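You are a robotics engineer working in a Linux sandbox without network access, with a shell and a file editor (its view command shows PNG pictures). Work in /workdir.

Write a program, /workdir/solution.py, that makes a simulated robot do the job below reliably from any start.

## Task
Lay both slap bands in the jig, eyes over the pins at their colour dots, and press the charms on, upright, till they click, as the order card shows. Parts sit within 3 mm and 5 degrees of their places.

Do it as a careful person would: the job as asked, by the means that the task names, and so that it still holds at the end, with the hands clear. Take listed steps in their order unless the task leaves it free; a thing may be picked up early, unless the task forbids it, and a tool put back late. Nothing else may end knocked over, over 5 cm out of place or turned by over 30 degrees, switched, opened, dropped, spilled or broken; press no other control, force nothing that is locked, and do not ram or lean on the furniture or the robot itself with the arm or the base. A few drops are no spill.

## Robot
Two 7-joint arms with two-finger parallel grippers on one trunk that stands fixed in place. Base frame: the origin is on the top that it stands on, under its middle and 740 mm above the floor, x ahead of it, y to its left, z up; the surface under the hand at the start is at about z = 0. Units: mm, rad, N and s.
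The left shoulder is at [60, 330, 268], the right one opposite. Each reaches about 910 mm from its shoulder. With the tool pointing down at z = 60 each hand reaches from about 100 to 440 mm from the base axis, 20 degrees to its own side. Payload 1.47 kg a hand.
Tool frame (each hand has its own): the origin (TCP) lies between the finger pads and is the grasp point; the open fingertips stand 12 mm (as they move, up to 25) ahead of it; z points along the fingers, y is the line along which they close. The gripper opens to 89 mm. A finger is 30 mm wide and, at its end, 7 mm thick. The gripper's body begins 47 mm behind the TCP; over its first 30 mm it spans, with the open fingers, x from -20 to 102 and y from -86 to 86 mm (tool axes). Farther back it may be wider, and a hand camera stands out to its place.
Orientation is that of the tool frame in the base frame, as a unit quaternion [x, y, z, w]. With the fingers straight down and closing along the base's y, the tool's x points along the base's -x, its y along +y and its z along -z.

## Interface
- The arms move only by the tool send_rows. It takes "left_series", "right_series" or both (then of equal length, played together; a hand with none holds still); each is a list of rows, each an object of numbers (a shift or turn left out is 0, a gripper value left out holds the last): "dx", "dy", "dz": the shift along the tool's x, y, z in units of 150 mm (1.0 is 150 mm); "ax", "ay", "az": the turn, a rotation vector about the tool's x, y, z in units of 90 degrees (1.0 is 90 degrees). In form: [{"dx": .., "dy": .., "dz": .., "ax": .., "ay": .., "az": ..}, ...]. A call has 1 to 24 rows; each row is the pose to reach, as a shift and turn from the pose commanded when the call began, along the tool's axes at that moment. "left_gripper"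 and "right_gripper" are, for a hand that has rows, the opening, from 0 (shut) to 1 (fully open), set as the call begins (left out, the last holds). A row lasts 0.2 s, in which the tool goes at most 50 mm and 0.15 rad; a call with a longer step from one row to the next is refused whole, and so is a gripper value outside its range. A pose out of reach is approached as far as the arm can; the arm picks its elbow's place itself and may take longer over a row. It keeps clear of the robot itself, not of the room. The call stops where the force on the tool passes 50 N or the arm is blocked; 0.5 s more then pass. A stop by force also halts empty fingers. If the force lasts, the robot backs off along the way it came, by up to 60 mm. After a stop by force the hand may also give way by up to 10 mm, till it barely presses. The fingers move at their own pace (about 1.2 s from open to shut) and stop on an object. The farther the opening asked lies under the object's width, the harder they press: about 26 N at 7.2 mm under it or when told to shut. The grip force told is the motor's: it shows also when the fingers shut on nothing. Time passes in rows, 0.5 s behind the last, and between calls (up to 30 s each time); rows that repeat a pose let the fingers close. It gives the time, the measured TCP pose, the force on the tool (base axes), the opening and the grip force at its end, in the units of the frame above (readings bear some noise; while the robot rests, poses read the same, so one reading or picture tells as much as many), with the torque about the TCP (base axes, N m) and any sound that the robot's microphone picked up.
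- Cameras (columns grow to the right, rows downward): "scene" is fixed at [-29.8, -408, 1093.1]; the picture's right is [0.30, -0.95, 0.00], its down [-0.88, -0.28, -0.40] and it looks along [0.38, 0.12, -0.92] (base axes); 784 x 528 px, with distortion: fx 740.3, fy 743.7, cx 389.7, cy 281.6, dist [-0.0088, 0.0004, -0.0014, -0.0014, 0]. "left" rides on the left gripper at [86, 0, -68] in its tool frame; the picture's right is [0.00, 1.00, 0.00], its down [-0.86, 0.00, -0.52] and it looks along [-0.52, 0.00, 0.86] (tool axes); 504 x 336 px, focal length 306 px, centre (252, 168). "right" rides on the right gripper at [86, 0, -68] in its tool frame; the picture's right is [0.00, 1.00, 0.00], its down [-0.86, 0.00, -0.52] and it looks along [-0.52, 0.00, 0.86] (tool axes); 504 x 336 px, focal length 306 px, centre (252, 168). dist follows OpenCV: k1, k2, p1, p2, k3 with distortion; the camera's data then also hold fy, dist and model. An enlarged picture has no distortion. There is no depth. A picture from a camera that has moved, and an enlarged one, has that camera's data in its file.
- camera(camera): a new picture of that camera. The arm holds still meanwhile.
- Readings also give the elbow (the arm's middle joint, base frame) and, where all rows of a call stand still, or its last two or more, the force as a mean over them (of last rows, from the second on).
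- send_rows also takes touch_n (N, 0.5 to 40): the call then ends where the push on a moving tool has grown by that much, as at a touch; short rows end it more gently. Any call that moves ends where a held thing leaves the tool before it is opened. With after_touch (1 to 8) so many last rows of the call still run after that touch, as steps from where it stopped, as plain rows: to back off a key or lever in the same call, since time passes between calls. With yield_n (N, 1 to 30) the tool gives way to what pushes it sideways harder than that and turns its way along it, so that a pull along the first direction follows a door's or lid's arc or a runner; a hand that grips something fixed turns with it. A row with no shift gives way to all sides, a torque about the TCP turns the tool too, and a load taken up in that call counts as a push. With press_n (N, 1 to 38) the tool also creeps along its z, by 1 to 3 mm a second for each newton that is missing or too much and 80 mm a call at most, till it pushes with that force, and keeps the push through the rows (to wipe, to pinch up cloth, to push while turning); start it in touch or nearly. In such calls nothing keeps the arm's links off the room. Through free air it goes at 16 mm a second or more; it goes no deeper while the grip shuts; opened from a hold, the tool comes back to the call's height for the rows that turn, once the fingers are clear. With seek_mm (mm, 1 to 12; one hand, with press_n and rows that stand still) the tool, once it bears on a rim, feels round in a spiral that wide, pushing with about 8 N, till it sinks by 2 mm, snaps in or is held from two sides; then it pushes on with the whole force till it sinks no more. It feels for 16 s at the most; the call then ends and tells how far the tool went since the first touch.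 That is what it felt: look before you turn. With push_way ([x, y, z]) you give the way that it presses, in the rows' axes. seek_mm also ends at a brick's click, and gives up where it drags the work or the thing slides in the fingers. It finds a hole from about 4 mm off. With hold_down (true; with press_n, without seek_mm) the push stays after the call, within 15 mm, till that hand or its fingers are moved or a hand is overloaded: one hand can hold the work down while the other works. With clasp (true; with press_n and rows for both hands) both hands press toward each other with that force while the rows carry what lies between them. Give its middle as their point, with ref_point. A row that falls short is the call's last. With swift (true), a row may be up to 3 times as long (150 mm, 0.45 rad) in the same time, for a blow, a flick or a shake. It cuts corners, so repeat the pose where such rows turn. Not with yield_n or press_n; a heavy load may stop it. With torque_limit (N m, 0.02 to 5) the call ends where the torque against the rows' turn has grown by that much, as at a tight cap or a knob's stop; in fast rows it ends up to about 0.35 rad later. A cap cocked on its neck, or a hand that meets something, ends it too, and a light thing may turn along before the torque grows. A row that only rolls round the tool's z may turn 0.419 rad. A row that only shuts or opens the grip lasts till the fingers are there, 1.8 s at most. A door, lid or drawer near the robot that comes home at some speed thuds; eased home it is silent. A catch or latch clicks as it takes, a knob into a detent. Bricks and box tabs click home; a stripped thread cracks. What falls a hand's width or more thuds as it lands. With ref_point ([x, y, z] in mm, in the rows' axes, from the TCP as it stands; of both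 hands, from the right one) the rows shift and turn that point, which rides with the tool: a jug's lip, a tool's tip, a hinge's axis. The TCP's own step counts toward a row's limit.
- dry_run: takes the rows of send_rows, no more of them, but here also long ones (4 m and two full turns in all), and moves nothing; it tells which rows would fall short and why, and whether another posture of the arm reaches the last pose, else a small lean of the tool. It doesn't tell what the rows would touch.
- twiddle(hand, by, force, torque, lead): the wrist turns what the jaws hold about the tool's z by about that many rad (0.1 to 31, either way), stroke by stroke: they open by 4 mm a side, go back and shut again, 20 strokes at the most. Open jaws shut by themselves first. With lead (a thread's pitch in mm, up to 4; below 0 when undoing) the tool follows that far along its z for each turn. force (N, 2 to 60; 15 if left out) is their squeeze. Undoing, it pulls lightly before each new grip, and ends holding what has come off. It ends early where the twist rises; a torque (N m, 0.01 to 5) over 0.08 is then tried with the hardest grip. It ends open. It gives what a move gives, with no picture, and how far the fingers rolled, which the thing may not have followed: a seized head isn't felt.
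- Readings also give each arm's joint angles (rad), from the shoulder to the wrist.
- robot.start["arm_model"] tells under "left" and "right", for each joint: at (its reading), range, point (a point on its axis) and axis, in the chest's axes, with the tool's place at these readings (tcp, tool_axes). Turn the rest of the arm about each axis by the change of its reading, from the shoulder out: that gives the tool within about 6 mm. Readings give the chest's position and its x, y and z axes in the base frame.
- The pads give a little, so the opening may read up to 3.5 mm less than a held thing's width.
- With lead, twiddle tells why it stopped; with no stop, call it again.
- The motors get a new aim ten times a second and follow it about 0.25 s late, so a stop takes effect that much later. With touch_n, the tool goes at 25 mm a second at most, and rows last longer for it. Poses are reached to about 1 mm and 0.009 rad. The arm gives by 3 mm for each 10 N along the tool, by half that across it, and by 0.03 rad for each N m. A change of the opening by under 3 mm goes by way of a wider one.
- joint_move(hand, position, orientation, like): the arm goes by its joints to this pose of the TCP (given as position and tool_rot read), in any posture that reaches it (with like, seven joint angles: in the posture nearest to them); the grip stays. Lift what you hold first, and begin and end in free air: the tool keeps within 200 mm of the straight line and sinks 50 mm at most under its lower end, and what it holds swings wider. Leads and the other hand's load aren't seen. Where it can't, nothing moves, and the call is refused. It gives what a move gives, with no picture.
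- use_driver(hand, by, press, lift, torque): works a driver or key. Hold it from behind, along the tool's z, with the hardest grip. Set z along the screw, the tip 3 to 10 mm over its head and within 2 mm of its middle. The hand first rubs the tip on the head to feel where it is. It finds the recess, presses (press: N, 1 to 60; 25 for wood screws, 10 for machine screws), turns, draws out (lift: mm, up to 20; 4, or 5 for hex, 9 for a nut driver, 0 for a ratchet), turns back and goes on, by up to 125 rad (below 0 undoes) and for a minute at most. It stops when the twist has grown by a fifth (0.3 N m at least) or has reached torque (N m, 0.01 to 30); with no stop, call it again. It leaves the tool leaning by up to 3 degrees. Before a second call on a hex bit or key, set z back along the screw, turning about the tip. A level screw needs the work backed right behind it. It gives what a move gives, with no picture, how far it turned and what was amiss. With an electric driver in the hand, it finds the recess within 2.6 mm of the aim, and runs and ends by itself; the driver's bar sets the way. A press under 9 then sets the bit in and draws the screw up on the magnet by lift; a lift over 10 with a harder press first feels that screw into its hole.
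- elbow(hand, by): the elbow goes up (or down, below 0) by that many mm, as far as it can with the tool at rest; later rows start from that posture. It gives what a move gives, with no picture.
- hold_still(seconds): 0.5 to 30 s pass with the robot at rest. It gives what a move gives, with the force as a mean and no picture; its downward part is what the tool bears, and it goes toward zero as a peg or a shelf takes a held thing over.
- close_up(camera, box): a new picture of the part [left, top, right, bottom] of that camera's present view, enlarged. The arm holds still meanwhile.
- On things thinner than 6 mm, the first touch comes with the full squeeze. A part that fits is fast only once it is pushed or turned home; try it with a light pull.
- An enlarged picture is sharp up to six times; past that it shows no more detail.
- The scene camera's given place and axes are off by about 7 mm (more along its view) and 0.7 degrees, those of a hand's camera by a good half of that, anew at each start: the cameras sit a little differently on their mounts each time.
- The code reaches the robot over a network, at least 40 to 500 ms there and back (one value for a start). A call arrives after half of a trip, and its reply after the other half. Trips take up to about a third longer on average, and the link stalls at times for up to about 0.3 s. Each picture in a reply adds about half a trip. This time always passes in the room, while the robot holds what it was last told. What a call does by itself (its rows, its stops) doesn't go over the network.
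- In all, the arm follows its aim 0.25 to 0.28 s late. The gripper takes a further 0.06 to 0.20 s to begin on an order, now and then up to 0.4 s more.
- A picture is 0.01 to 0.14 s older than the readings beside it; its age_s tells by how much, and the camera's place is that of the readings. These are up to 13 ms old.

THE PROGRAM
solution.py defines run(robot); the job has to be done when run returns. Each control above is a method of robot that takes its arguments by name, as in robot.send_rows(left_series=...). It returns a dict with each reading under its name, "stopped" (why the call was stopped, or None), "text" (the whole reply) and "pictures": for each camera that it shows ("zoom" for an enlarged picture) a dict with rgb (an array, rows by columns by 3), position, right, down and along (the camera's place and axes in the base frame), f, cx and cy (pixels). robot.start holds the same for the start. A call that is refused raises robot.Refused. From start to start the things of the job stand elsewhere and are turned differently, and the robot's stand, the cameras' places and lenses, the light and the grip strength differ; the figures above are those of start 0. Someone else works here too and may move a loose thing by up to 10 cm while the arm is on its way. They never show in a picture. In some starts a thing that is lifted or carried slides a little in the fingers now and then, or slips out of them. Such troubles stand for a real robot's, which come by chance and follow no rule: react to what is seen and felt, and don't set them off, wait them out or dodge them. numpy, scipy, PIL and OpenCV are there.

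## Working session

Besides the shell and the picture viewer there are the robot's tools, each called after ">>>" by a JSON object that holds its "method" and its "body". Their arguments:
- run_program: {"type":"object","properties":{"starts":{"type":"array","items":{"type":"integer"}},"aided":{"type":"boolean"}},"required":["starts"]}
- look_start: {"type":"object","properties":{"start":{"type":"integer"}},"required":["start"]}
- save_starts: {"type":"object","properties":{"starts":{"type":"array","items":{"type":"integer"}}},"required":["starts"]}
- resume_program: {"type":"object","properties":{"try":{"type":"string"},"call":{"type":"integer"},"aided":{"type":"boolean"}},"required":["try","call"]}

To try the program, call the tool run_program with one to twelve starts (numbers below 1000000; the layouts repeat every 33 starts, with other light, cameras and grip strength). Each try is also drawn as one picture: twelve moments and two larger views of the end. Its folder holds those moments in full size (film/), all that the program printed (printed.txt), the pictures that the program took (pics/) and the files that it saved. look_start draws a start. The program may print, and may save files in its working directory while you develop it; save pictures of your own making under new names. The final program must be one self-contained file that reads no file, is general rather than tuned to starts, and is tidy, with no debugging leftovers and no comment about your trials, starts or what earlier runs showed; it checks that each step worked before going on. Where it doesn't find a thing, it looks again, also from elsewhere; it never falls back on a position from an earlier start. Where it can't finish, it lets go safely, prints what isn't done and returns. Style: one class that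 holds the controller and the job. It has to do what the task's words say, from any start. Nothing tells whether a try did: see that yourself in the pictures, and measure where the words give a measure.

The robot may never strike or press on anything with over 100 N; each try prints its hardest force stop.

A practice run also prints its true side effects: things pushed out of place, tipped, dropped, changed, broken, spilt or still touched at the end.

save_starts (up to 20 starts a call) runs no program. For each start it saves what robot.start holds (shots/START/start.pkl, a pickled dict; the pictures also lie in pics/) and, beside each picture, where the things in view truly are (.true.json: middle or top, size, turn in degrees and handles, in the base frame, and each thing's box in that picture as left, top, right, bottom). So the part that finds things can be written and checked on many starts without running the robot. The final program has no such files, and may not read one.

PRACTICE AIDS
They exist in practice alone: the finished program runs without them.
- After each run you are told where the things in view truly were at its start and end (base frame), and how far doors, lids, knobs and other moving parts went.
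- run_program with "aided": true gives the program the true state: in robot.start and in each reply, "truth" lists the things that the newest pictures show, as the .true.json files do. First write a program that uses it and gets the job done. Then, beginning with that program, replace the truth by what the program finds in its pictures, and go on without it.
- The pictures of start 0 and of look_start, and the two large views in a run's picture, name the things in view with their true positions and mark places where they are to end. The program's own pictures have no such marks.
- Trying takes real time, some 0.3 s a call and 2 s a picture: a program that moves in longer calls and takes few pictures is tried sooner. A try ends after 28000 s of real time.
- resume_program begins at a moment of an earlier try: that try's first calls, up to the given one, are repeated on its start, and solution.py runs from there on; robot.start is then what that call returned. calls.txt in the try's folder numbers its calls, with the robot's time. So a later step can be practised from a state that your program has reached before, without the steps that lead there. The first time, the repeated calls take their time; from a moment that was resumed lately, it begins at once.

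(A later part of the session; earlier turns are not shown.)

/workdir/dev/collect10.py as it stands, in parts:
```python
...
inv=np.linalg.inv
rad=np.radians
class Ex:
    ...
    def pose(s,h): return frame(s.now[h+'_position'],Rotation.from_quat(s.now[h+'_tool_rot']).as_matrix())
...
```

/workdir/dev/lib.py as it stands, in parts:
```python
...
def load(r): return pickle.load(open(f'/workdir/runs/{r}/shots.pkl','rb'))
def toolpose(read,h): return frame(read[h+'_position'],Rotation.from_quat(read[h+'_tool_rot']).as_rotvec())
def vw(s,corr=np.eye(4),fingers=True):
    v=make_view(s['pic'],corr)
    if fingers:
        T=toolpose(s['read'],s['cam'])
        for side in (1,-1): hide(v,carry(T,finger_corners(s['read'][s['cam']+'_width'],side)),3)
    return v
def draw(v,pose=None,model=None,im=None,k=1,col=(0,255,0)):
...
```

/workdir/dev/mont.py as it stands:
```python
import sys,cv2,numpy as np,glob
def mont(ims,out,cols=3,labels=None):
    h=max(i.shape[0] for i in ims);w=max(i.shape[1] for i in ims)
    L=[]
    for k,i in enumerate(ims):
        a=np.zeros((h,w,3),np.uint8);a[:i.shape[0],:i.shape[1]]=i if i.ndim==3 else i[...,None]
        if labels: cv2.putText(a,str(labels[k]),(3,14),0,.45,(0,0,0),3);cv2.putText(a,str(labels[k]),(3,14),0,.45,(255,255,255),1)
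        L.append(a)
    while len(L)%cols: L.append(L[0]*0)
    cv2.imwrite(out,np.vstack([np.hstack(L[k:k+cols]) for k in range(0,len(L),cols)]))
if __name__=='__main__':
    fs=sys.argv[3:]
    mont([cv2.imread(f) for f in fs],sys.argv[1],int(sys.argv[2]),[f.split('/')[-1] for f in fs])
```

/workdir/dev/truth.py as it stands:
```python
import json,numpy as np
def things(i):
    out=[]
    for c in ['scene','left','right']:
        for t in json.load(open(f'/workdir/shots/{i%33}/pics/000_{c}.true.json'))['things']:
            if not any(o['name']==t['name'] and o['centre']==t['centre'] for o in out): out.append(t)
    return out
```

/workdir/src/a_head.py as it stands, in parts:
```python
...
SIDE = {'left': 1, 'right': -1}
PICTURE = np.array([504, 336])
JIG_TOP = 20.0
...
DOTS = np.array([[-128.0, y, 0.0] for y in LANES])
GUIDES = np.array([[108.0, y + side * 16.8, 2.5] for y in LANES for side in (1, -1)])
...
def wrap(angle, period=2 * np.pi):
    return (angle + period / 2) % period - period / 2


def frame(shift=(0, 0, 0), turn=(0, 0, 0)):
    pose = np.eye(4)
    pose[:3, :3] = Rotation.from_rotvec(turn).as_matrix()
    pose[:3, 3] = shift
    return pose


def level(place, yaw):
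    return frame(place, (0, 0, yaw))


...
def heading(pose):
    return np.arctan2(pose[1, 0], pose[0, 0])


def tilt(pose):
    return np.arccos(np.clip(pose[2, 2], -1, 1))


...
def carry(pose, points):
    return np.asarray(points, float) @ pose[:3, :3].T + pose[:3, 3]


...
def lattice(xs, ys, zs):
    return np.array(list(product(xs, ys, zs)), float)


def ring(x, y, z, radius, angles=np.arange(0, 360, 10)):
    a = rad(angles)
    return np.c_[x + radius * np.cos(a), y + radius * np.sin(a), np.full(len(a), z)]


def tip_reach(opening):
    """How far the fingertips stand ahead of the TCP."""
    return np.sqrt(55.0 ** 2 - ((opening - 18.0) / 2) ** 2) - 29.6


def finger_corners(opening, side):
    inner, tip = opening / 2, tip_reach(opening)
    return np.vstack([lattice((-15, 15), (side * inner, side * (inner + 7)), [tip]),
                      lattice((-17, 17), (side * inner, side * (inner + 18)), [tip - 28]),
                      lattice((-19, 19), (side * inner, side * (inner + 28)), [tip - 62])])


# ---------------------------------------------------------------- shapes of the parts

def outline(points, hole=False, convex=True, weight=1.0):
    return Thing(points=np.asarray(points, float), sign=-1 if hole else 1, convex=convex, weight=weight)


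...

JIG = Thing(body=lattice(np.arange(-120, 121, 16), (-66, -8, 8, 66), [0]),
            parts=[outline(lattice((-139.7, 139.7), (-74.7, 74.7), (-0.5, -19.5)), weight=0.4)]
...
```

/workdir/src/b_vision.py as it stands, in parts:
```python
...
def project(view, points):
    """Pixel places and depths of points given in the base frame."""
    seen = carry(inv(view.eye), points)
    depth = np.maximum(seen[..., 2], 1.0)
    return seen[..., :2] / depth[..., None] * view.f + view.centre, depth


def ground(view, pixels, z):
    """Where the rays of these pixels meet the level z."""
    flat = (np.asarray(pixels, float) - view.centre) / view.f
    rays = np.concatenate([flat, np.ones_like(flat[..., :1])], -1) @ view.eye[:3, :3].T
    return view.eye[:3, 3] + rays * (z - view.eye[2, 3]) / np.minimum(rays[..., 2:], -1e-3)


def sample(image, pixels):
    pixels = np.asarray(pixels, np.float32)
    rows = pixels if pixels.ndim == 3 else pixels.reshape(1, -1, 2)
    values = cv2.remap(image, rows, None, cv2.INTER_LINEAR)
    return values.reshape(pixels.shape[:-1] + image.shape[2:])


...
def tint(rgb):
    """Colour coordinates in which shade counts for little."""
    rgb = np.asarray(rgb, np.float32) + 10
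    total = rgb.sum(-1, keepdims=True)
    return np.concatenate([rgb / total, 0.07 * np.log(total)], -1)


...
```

View /workdir/v/a.png

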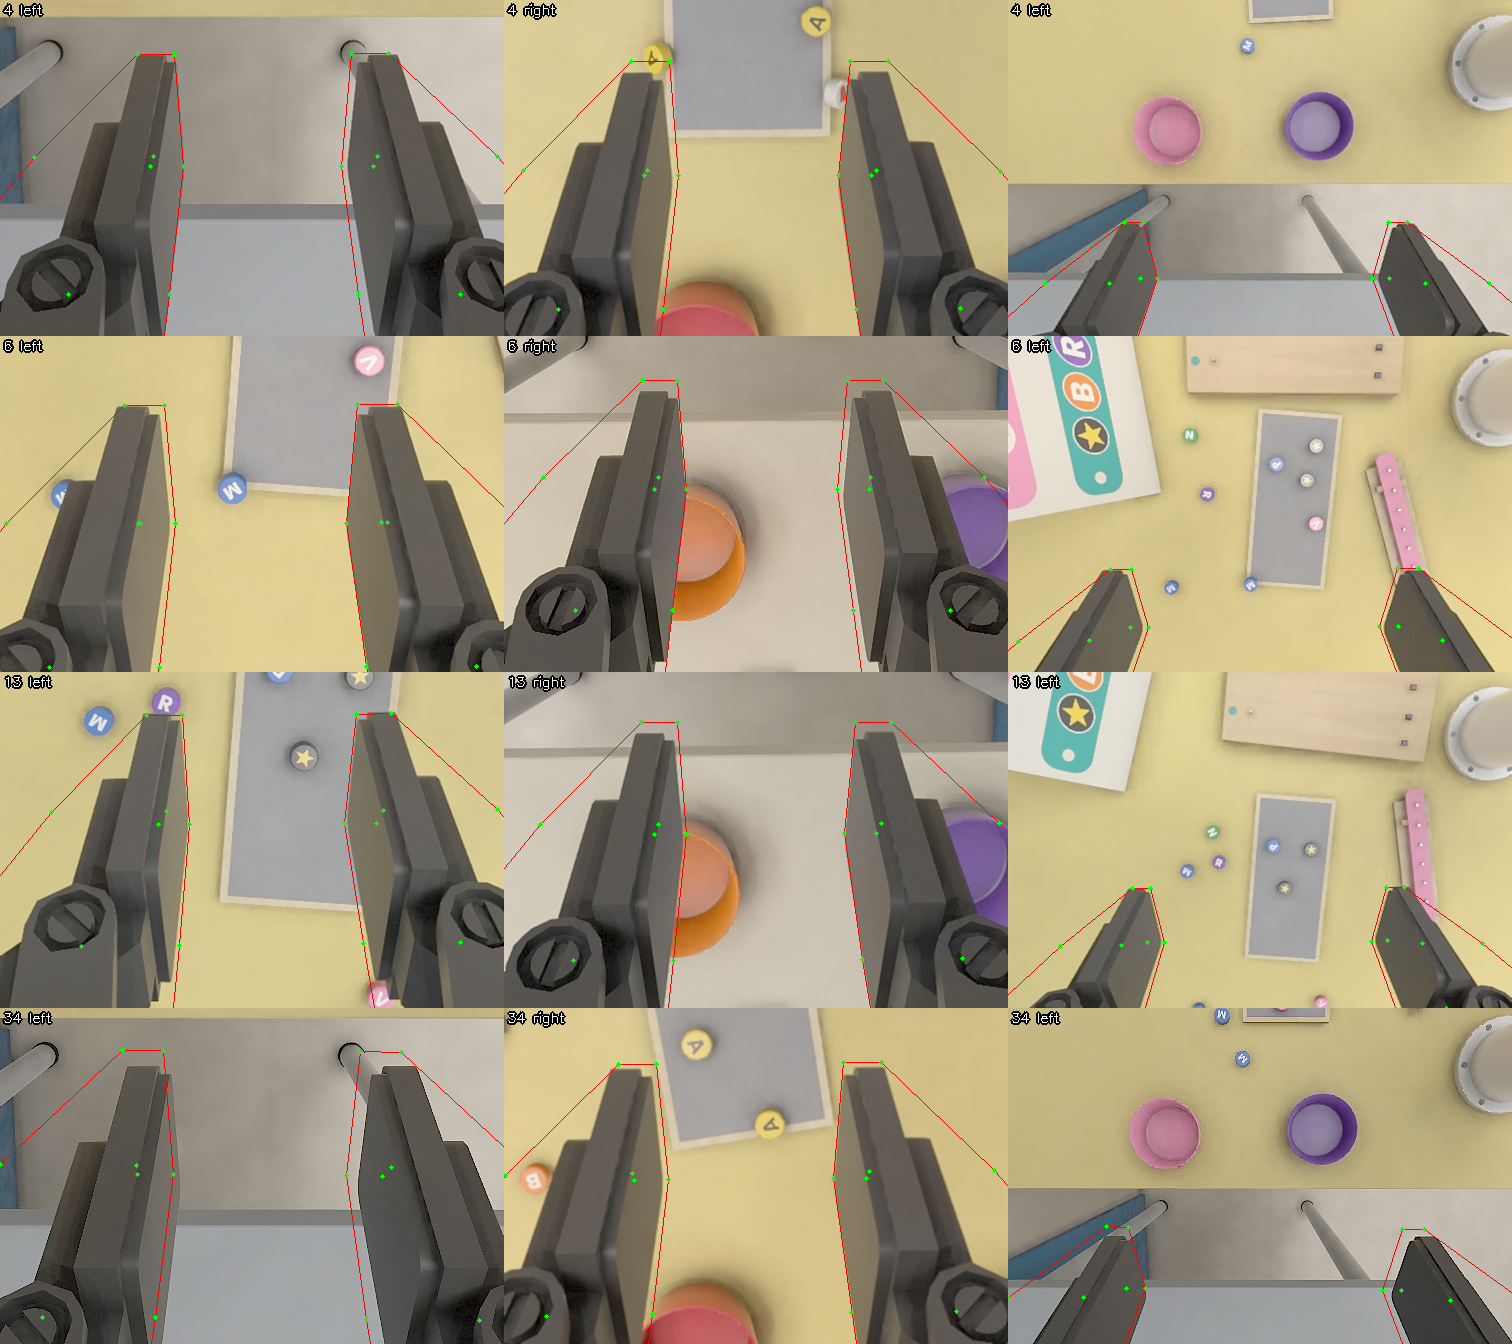

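```bash
cd /workdir; python3 - <<'E'
s=open('src/a_head.py').read()
a=s.index('def finger_corners');b=s.index('# ---------------------------------------------------------------- shapes')
s=s[:a]+'''def finger_corners(opening, side):
    """A convex body around one finger, in tool axes."""
    inner, tip = opening / 2, tip_reach(opening)
    return np.vstack([lattice((-15, 15), (side * inner, side * (inner + thick)), [tip - back])
                      for back, thick in ((0, 7), (28, 15), (62, 34))])


'''+s[b:]
s=s.replace('''JIG = Thing(''','''def finger_model(opening):
    """The two finger ends, with z up from their tips."""
    inner = opening / 2
    ends = [np.vstack([lattice((-15, 15), (side * (inner + FG[0]), side * (inner + FG[1])), (0, 24)),
                       lattice((-FG[2], FG[2]), [side * (inner + FG[3])], (FG[4], 24))]) for side in (1, -1)]
    return Thing(body=lattice((-5, 5, 12), (inner + 1, -inner - 1), (4, 10)), parts=[outline(end) for end in ends])


FG = [2, 7, 14, 0, .8]
JIG = Thing(''')
open('src/a_head.py','w').write(s)
E
cd dev; cat > t_fin2.py <<'E'
from lib import *
import lib
seats=pickle.load(open('/workdir/dev/seats.pkl','rb'));ims=[];lab=[];R=[]
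for s in [0,4,6,13,16,19,28,34]:
    S=load(f'010_start{s}')
    for h in SIDE:
        row=[]
        for tag in ('jig','fingers89','fingers34'):
            X=[x for x in S if x['tag']==tag and x['cam']==h];V=[]
            for x in X:
                v=vw(x,seats[s,h],False);v.eye=inv(toolpose(x['read'],h))@v.eye;V.append(v)
            w=np.mean([x['read'][h+'_width'] for x in X]);M=finger_model(w)
            G=frame((0,0,tip_reach(w)),(np.pi,0,0))
            r=fit(V,M,G,(4,4,4,.01,.01,.01),(3,2,1.5,1,.7,.5))
            row+=list(r.pose[:3,3]-G[:3,3])+[r.score]
            if s in(4,34) and h=='left' and tag!='jig': ims+=[draw(v,r.pose,M) for v in V]
        print(s,h,np.array(row));R.append(row)
print(np.mean(R,0));R=np.array(R);print((R[:,:3]-R[:,4:7]).std(0),(R[:,8:11]-R[:,4:7]).std(0))
mont(ims,'/workdir/v/a.png',3)
E
python3 t_fin2.py
```

```text
0 left [ 1.02  0.68 -3.37  0.52  2.53  0.52 -2.31  0.67  3.28  0.64 -3.51  0.63]
0 right [ 0.48  0.15 -3.3   0.44  0.41 -0.56 -2.36  0.63 -0.58 -0.7  -3.01  0.62]
4 left [ 0.65  1.3  -3.09  0.44  2.23  0.51 -1.76  0.57  2.18  0.62 -2.91  0.46]
4 right [ 1.02 -0.35 -3.62  0.4   0.95 -0.75 -2.5   0.67  1.25 -0.82 -4.13  0.59]
6 left [ 1.18  0.35 -3.25  0.41  2.57 -0.51 -2.3   0.66  2.14 -0.6  -2.99  0.62]
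6 right [ 0.57  0.59 -2.58  0.46  1.16  0.28 -2.99  0.58  1.23  0.33 -4.44  0.61]
13 left [ 1.41 -0.04 -2.8   0.39  2.64 -0.15 -1.4   0.57  2.   -0.22 -1.87  0.64]
13 right [ 0.02  0.36 -3.23  0.56  0.65  0.14 -2.68  0.62  0.59 -0.5  -3.72  0.61]
16 left [ 0.58 -0.1  -4.04  0.39  1.75  0.7  -2.63  0.56  1.55  0.44 -3.31  0.62]
16 right [ 0.47  0.34 -2.44  0.49  1.24 -0.03 -1.4   0.65  0.74 -0.22 -2.37  0.67]
19 left [ 1.16  0.54 -4.25  0.33  2.2  -0.59 -2.62  0.58  1.68 -0.5  -3.19  0.47]
19 right [ 1.38  0.46 -3.05  0.43  0.46  0.24 -3.03  0.63  0.4   0.33 -4.04  0.63]
28 left [ 2.44  1.24 -3.4   0.34  3.92  0.64 -1.95  0.63  3.43  0.61 -2.62  0.5 ]
28 right [ 0.91 -0.38 -2.81  0.36  0.89 -0.29 -2.38  0.63  0.26 -0.5  -2.95  0.62]
34 left [-0.73  1.49 -3.48  0.41  0.19  1.66 -3.38  0.62 -0.17  1.6  -3.72  0.59]
34 right [ 1.63 -0.58 -3.71  0.54  1.94 -0.45 -2.61  0.63  2.07 -0.54 -3.71  0.62]
[ 0.89  0.38 -3.28  0.43  1.61  0.08 -2.39  0.62  1.38 -0.   -3.28  0.59]
[0.69 0.46 0.57] [0.41 0.18 0.35]
```

View /workdir/v/a.png

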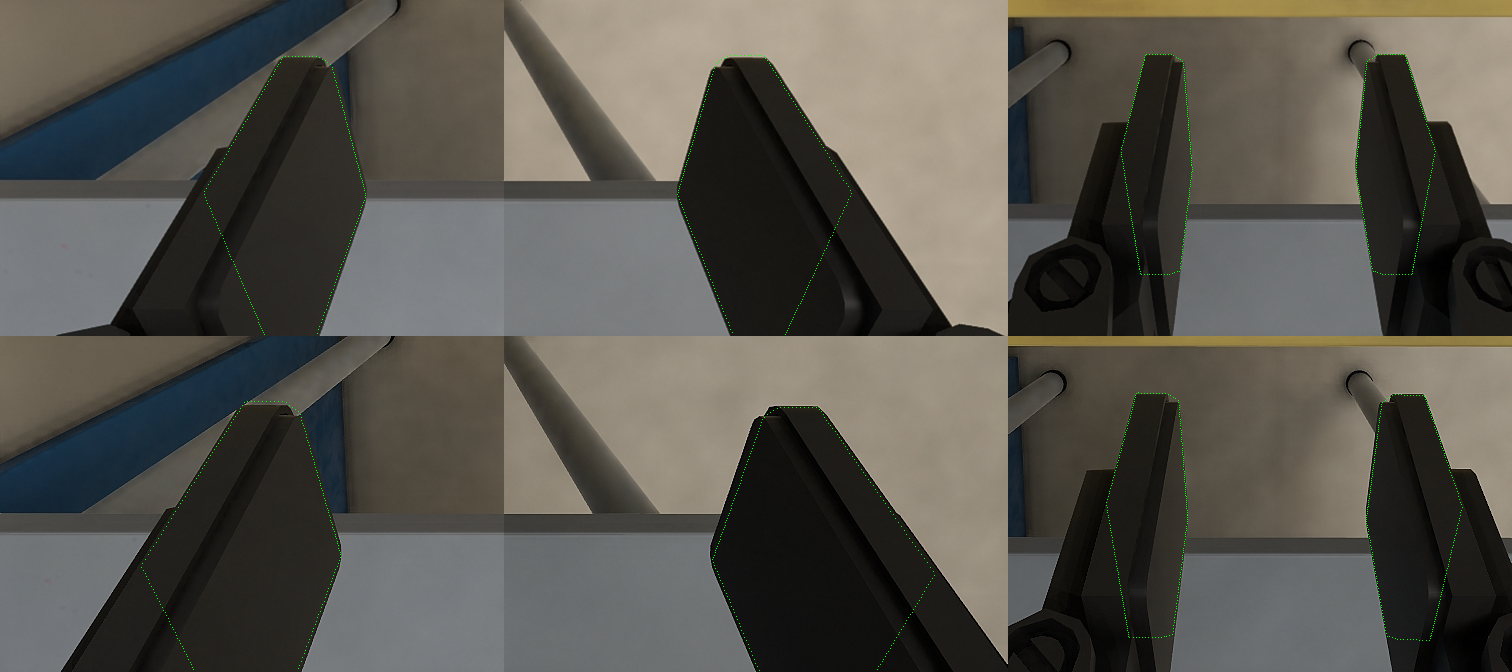

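```bash
cd /workdir; python3 - <<'E'
s=open('src/a_head.py').read()
a=s.index('def finger_model');b=s.index('JIG = Thing(')
s=s[:a]+s[b:]
open('src/a_head.py','w').write(s)
E
cat > src/c_survey.py <<'E'


# ---------------------------------------------------------------- finding things on the table

MAP_STEP = 2.0
MAP = np.stack(np.meshgrid(np.arange(-40, 800, MAP_STEP), np.arange(-900, 900, MAP_STEP), indexing='ij'), -1)


def on_map(image, places):
    """Reads a map of the table at these places."""
    cells = (np.asarray(places, float)[..., :2] - MAP[0, 0]) / MAP_STEP
    return sample(image.astype(np.float32), cells[..., ::-1])


def mosaic(views, images, z):
    """Lays one-channel images of the views onto the level z; each spot comes from its most central view."""
    points = np.dstack([MAP, np.full(MAP.shape[:2], z)])
    result, best = np.zeros((2,) + MAP.shape[:2], np.float32)
    for view, image in zip(views, images):
        pixels, _ = project(view, points)
        inside = sample(ndimage.distance_transform_edt(np.pad(view.clear, 1))[1:-1, 1:-1].astype(np.float32), pixels)
        better = inside > np.maximum(best, 1)
        result[better], best[better] = sample(image.astype(np.float32), pixels)[better], inside[better]
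    return result


def spots(view, width, z):
    """Places of things about this wide that differ from what lies round them, the clearest first."""
    size = width * view.f / (view.eye[2, 3] - z)
    colours = view.tint * np.float32([1, 1, 1, 2.5])
    grid = np.stack(np.meshgrid(*map(np.arange, PICTURE)), -1).astype(np.float32)
    clear = cv2.blur(view.clear, (3, 3))
    near, far = [], []
    for way in ring(0, 0, 0, size * 1.1, np.arange(0, 360, 15))[:, :2]:
        known = sample(clear, grid + way) * clear > 0.99
        differs = np.minimum(norm(sample(colours, grid + way) - colours, axis=2), 0.2)
        share = cv2.GaussianBlur(known.astype(np.float32), (0, 0), size / 4)
        near.append(np.where(share > 0.8, cv2.GaussianBlur(differs * known, (0, 0), size / 4) / (share + 1e-6), np.nan))
    near = np.array(near)
    strength = np.where(np.isnan(near).sum(0) < 11, np.nan_to_num(near, nan=1).min(0), 0)
    rows, columns = np.nonzero((strength > 0.03) & (strength == ndimage.maximum_filter(strength, int(size * 1.3) | 1)))
    order = np.argsort(-strength[rows, columns])
    pixels = np.c_[columns, rows][order]
    return ground(view, pixels, z), strength[rows, columns][order]


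def locate_jig(views):
    """The jig's rough pose, from the pattern of its two dots and four guides."""
    found = np.vstack([spots(view, 11.0, JIG_TOP)[0] for view in views])[:, :2]
    marks = np.vstack([DOTS, GUIDES])[:, :2]
    gaps = norm(found[:, None] - found, axis=2)
    guesses = []
    for a, b in product(marks[:2], marks[2:]):
        for i, j in zip(*np.nonzero(np.abs(gaps - norm(b - a)) < 9)):
            yaw = np.arctan2(*(found[j] - found[i])[::-1]) - np.arctan2(*(b - a)[::-1])
            turn = np.array([[np.cos(yaw), np.sin(yaw)], [-np.sin(yaw), np.cos(yaw)]])
            centre = (found[i] + found[j] - (a + b) @ turn) / 2
            misses = norm((marks @ turn + centre)[:, None] - found, axis=2).min(1)
            inside = (np.abs((found - centre) @ turn.T) < (85, 60)).all(1).sum()
            guesses.append((np.minimum(misses, 12).sum() + 3 * inside, *centre, yaw))
    fits = [fit(views, JIG, level((x, y, JIG_TOP), yaw), (9, 9, 5, .3, .3, 3), (10, 7, 4, 3))
            for _, x, y, yaw in sorted(guesses)[:12]]
    return max(fits, key=lambda result: result.score, default=None)
E
cd dev; cat > t_sur.py <<'E'
from lib import *
from truth import things
import time
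seats=pickle.load(open('/workdir/dev/seats.pkl','rb'));ims=[]
for s in [0,4,6,13,16,19,28,34]:
    S=load(f'010_start{s}');X=[x for x in S if x['tag']=='survey']
    tr={}
    for x in S:
        for t in x['read']['truth']: tr[t['name'],tuple(t['centre'])]=t
    for t in things(s): tr[t['name'],tuple(t['centre'])]=t
    j=[t for t in tr.values() if 'jig' in t['name']][0]
    t=time.time();r=locate_jig([vw(x) for x in X])
    print(s,'jig',r.pose[:3,3]-[*j['centre'][:2],20],round(np.degrees(wrap(heading(r.pose)-rad(j['yaw']))),2),round(r.score,2),round(time.time()-t,1))
    V=[vw(x,seats[s,x['cam']]) for x in X]
    C=np.array([t['centre'] for t in tr.values() if 'charm' in t['name']])
    F=[spots(v,20,12) for v in V];P=np.vstack([f[0] for f in F]);st=np.concatenate([f[1] for f in F])
    d=norm(C[:,None,:2]-P[:,:2],axis=2)
    print(len(C),len(P),np.sort([st[k<9].max(initial=0) for k in d])*100,d.min(1).max())
    if s in (4,13,28):
        im=np.dstack([mosaic(V,[v.rgb[...,k] for v in V],10) for k in(2,1,0)]).astype(np.uint8)
        for p,q in zip(P,st):
            c=(p[:2]-MAP[0,0])/MAP_STEP;cv2.circle(im,(int(c[1]),int(c[0])),8,(0,255,0) if q>.06 else (0,0,255),1)
        ims.append(im[::-1,::-1])
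mont(ims,'/workdir/v/a.png',1)
E
python3 t_sur.py
```

```text
0 jig [-2.52 -1.49  0.44] -0.25 0.75 8.9
13 220 [ 0.    8.06  9.14 10.55 10.67 11.04 11.46 12.78 13.6  14.4  17.87 18.25 18.98] 10.625643660777044
4 jig [-4.04 -2.25 -2.59] 0.33 0.74 8.6
15 246 [ 0.    6.41  7.35  8.21  9.32  9.49  9.65 10.65 10.69 10.71 11.54 11.79 14.35 16.08 17.85] 9.729823809115652
6 jig [-1.13  0.21  4.2 ] -0.37 0.83 10.1
14 241 [ 0.   10.15 10.23 11.18 11.75 12.48 12.59 13.28 13.71 13.9  15.42 16.72 17.36 18.47] 9.525176758273215
13 jig [-1.94 -4.31 -6.28] 0.51 0.42 13.0
13 266 [ 9.01  9.1  10.26 11.67 11.93 12.45 13.67 13.79 14.21 15.34 18.28 18.32 18.93] 5.198950636093824
16 jig [ 2.45 -8.66  6.78] 0.1 0.33 16.0
13 267 [ 7.49  9.41  9.78 11.33 11.67 12.3  12.67 13.21 13.89 14.97 17.3  18.35 18.94] 6.364583515007679
19 jig [-2.49  3.2   0.12] -0.21 0.9 8.6
13 218 [ 6.    9.66 10.25 10.78 12.07 12.18 13.12 13.17 14.08 17.31 17.37 17.87 18.37] 4.676726949761335
28 jig [-0.39 -4.99 -4.56] 0.43 0.55 9.4
13 206 [ 9.16  9.22  9.25 10.49 10.89 10.89 11.51 12.85 12.95 13.75 16.8  17.63 19.08] 8.369577327572982
34 jig [-5.92  1.92 -0.83] 0.06 0.77 9.3
15 233 [ 0.    7.62  8.13  8.81 10.56 10.82 10.87 12.51 14.49 15.43 15.78 17.11 18.56 18.7  19.06] 10.932705043504017
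```

View /workdir/v/a.png

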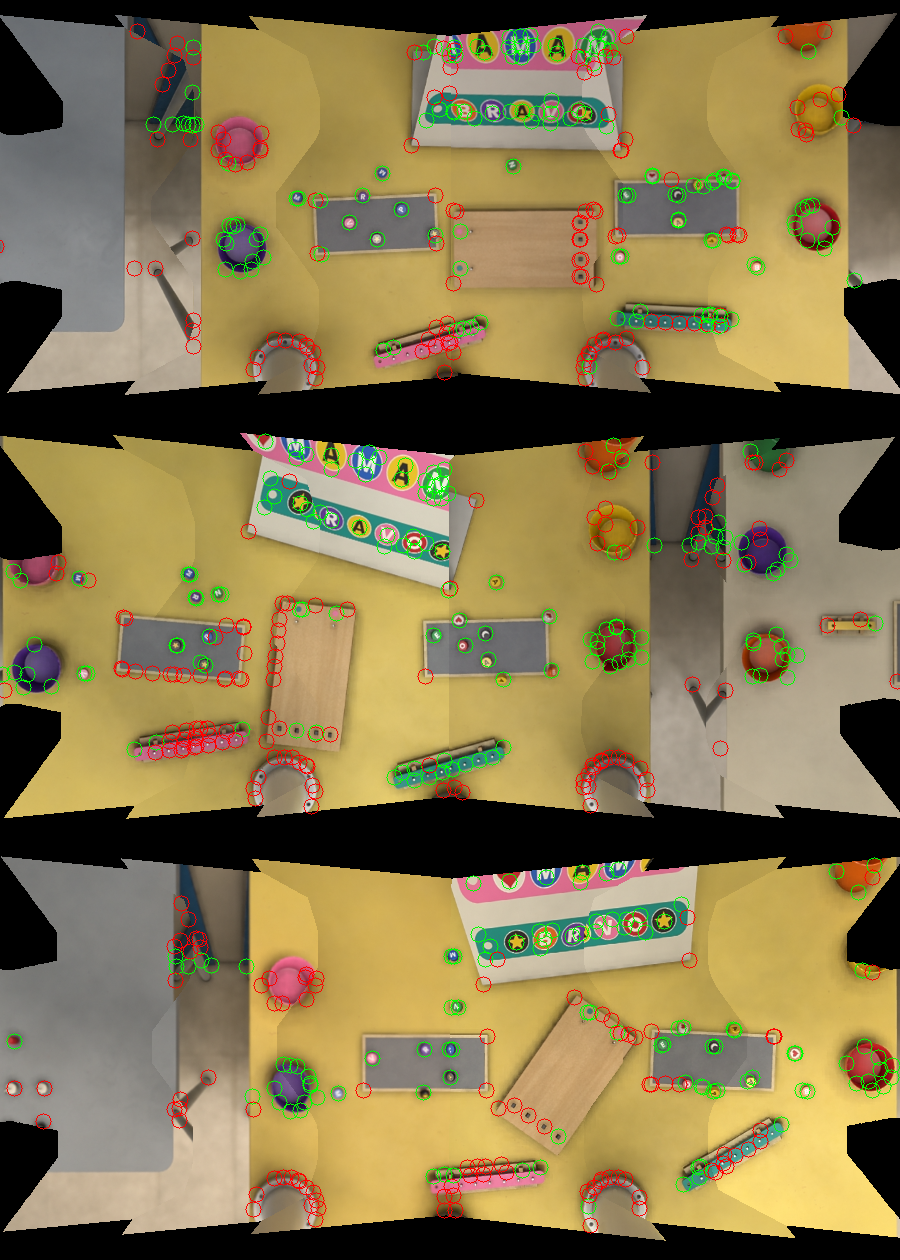

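```bash
cd /workdir; cat > src/d_card.py <<'E'


# ---------------------------------------------------------------- the order card

def like(view, colour, within):
    return (norm(view.tint[..., :3] - colour[:3], axis=2) < within) & (view.clear > 0.5)


def strip_marks(view, colour):
    """Pixels of the eye and of the seven discs on the card's strip of this colour, and its middle."""
    grey = np.full(3, 1 / 3)
    way, chroma = colour[:3] - grey, view.tint[..., :3] - grey
    along = chroma @ way / (way @ way)
    mask = (along > 0.55) & (norm(chroma - along[..., None] * way, axis=2) < 0.4 * along * norm(way)) & (view.clear > 0.5)
    count, labels, stats, middles = cv2.connectedComponentsWithStats(mask.astype(np.uint8))
    ranked = 1 + np.argsort(-stats[1:, cv2.CC_STAT_AREA])[:3]
    for label in ranked:
        strip = labels == label
        hull = cv2.fillConvexPoly(np.zeros(mask.shape, np.uint8), cv2.convexHull(cv2.findNonZero(strip.astype(np.uint8))), 1)
        room = cv2.GaussianBlur(ndimage.distance_transform_edt((hull > 0) & ~strip), (0, 0), 1.0)
        holes = []
        for _ in range(8):
            row, column = np.unravel_index(np.argmax(room), room.shape)
            holes.append((column, row, room[row, column]))
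            cv2.circle(room, (int(column), int(row)), int(1.45 * room[row, column]) + 1, 0.0, -1)
        holes = np.array(holes)
        holes = holes[np.argsort(norm(holes[:, :2] - holes[-1, :2], axis=1))]
        steps = norm(np.diff(holes[:, :2], axis=0), axis=1)
        discs = holes[1:, 2] / steps
        if steps.min() > 8 and 0.25 < discs.min() and discs.max() < 0.6 and 0.04 < holes[0, 2] / steps[0] < 0.22:
            return holes[:, :2], middles[label]
    return None, middles[ranked[0]] if count > 1 else None
E
cd dev; cat > t_card0.py <<'E'
from lib import *
from truth import things
from scipy.optimize import least_squares
seats=pickle.load(open('/workdir/dev/seats.pkl','rb'));ims=[]
for s in [0,4,6,13,16,19,28,34]:
    S=load(f'010_start{s}');x=[x for x in S if x['tag']=='card'][0];h=x['cam']
    j=[t for t in things(s)+S[0]['read']['truth'] if 'jig' in t['name']][0]
    V=[vw(y,seats[s,h]) for y in S if y['tag']=='jig' and y['cam']==h]
    r=fit(V,JIG,level([*j['centre'][:2],20],rad(j['yaw'])),(5,5,1,.1,.1,2))
    cols=np.median([sample(v.tint,project(v,carry(r.pose,DOTS))[0]) for v in V],0)
    v=vw(x,seats[s,h],False);im=draw(v);M=[strip_marks(v,c)[0] for c in cols]
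    for m in M:
        if m is not None:
            for k,p in enumerate(m): cv2.circle(im,tuple(int(a) for a in p),2,(0,255,0),-1)
    ims.append(im)
    c=[t for t in things(s)+S[0]['read']['truth']+S[1]['read']['truth'] if 'card' in t['name']]
    print(s,cols.ravel(),[m is not None for m in M],c[0] if c else None)
    if all(m is not None for m in M):
        def res(p):
            T=frame(p[:3],p[3:6]);X=np.array([[(k-3.5)*45+(p[7] if k==0 else 0),sg*p[6]/2,0] for sg in(1,-1) for k in range(8)])
            return (project(v,carry(T,X))[0]-np.vstack(M)).ravel()
        T0=level([580,j['centre'][1],110],-np.pi/2)@frame(turn=(1,0,0))
        q=least_squares(res,np.r_[T0[:3,3],Rotation.from_matrix(T0[:3,:3]).as_rotvec(),90,0]);T=frame(q.x[:3],q.x[3:6])
        print('   ',q.x[:3],np.degrees([tilt(T),heading(T)]),q.x[6:],np.abs(q.fun).max())
        g=np.stack(np.meshgrid(np.arange(-252,252.),np.arange(168,-168.,-1)),-1);g=np.dstack([g,g[...,0]*0])
        if s in(19,):
            im=sample(v.rgb,project(v,carry(T,g))[0])[...,::-1].astype(np.uint8).copy()
            for a in range(2,504,50): cv2.line(im,(a,0),(a,336),(0,0,0),1)
            for a in range(18,336,50): cv2.line(im,(0,a),(504,a),(0,0,0),1)
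            rect=im
mont(ims+[rect],'/workdir/v/a.png',3)
E
python3 t_card0.py
```

```text
0 [0.41 0.25 0.33 0.44 0.19 0.41 0.4  0.41] [True, True] None
    [ 590.67 -226.8   135.31] [ 60.67 -97.1 ] [89.78  0.18] 2.1914364135761275
4 [0.44 0.24 0.32 0.43 0.2  0.4  0.39 0.41] [True, True] {'name': 'order card', 'centre': [600.0, -135.0, 133.0], 'size': [420.0, 193.0, 265.0], 'yaw': -91.0, 'tilt': 0, 'foot_top_z': [0.0, 265.0], 'box': [155, 64, 393, 317]}
    [ 547.32 -126.55  135.99] [ 59.53 -90.97] [88.79  0.07] 0.4798318753685322
6 [0.45 0.24 0.31 0.43 0.19 0.42 0.39 0.4 ] [True, True] None
    [592.69 265.18 139.46] [ 54.85 -80.34] [90.87  9.63] 12.06943926671866
13 [0.44 0.24 0.32 0.43 0.17 0.42 0.4  0.4 ] [False, True] None
16 [0.44 0.25 0.31 0.43 0.22 0.4  0.37 0.41] [False, True] None
19 [0.44 0.24 0.31 0.42 0.17 0.42 0.4  0.41] [True, True] None
    [568.17 -21.73 136.97] [ 60.39 -86.29] [88.82  0.36] 0.6636504099175511
28 [0.45 0.24 0.31 0.44 0.18 0.43 0.39 0.41] [False, True] None
34 [0.46 0.24 0.3  0.43 0.17 0.43 0.39 0.39] [True, True] None
    [ 521.42 -197.01  135.41] [ 60.44 -90.3 ] [89.57  0.01] 0.5748617758253545
```

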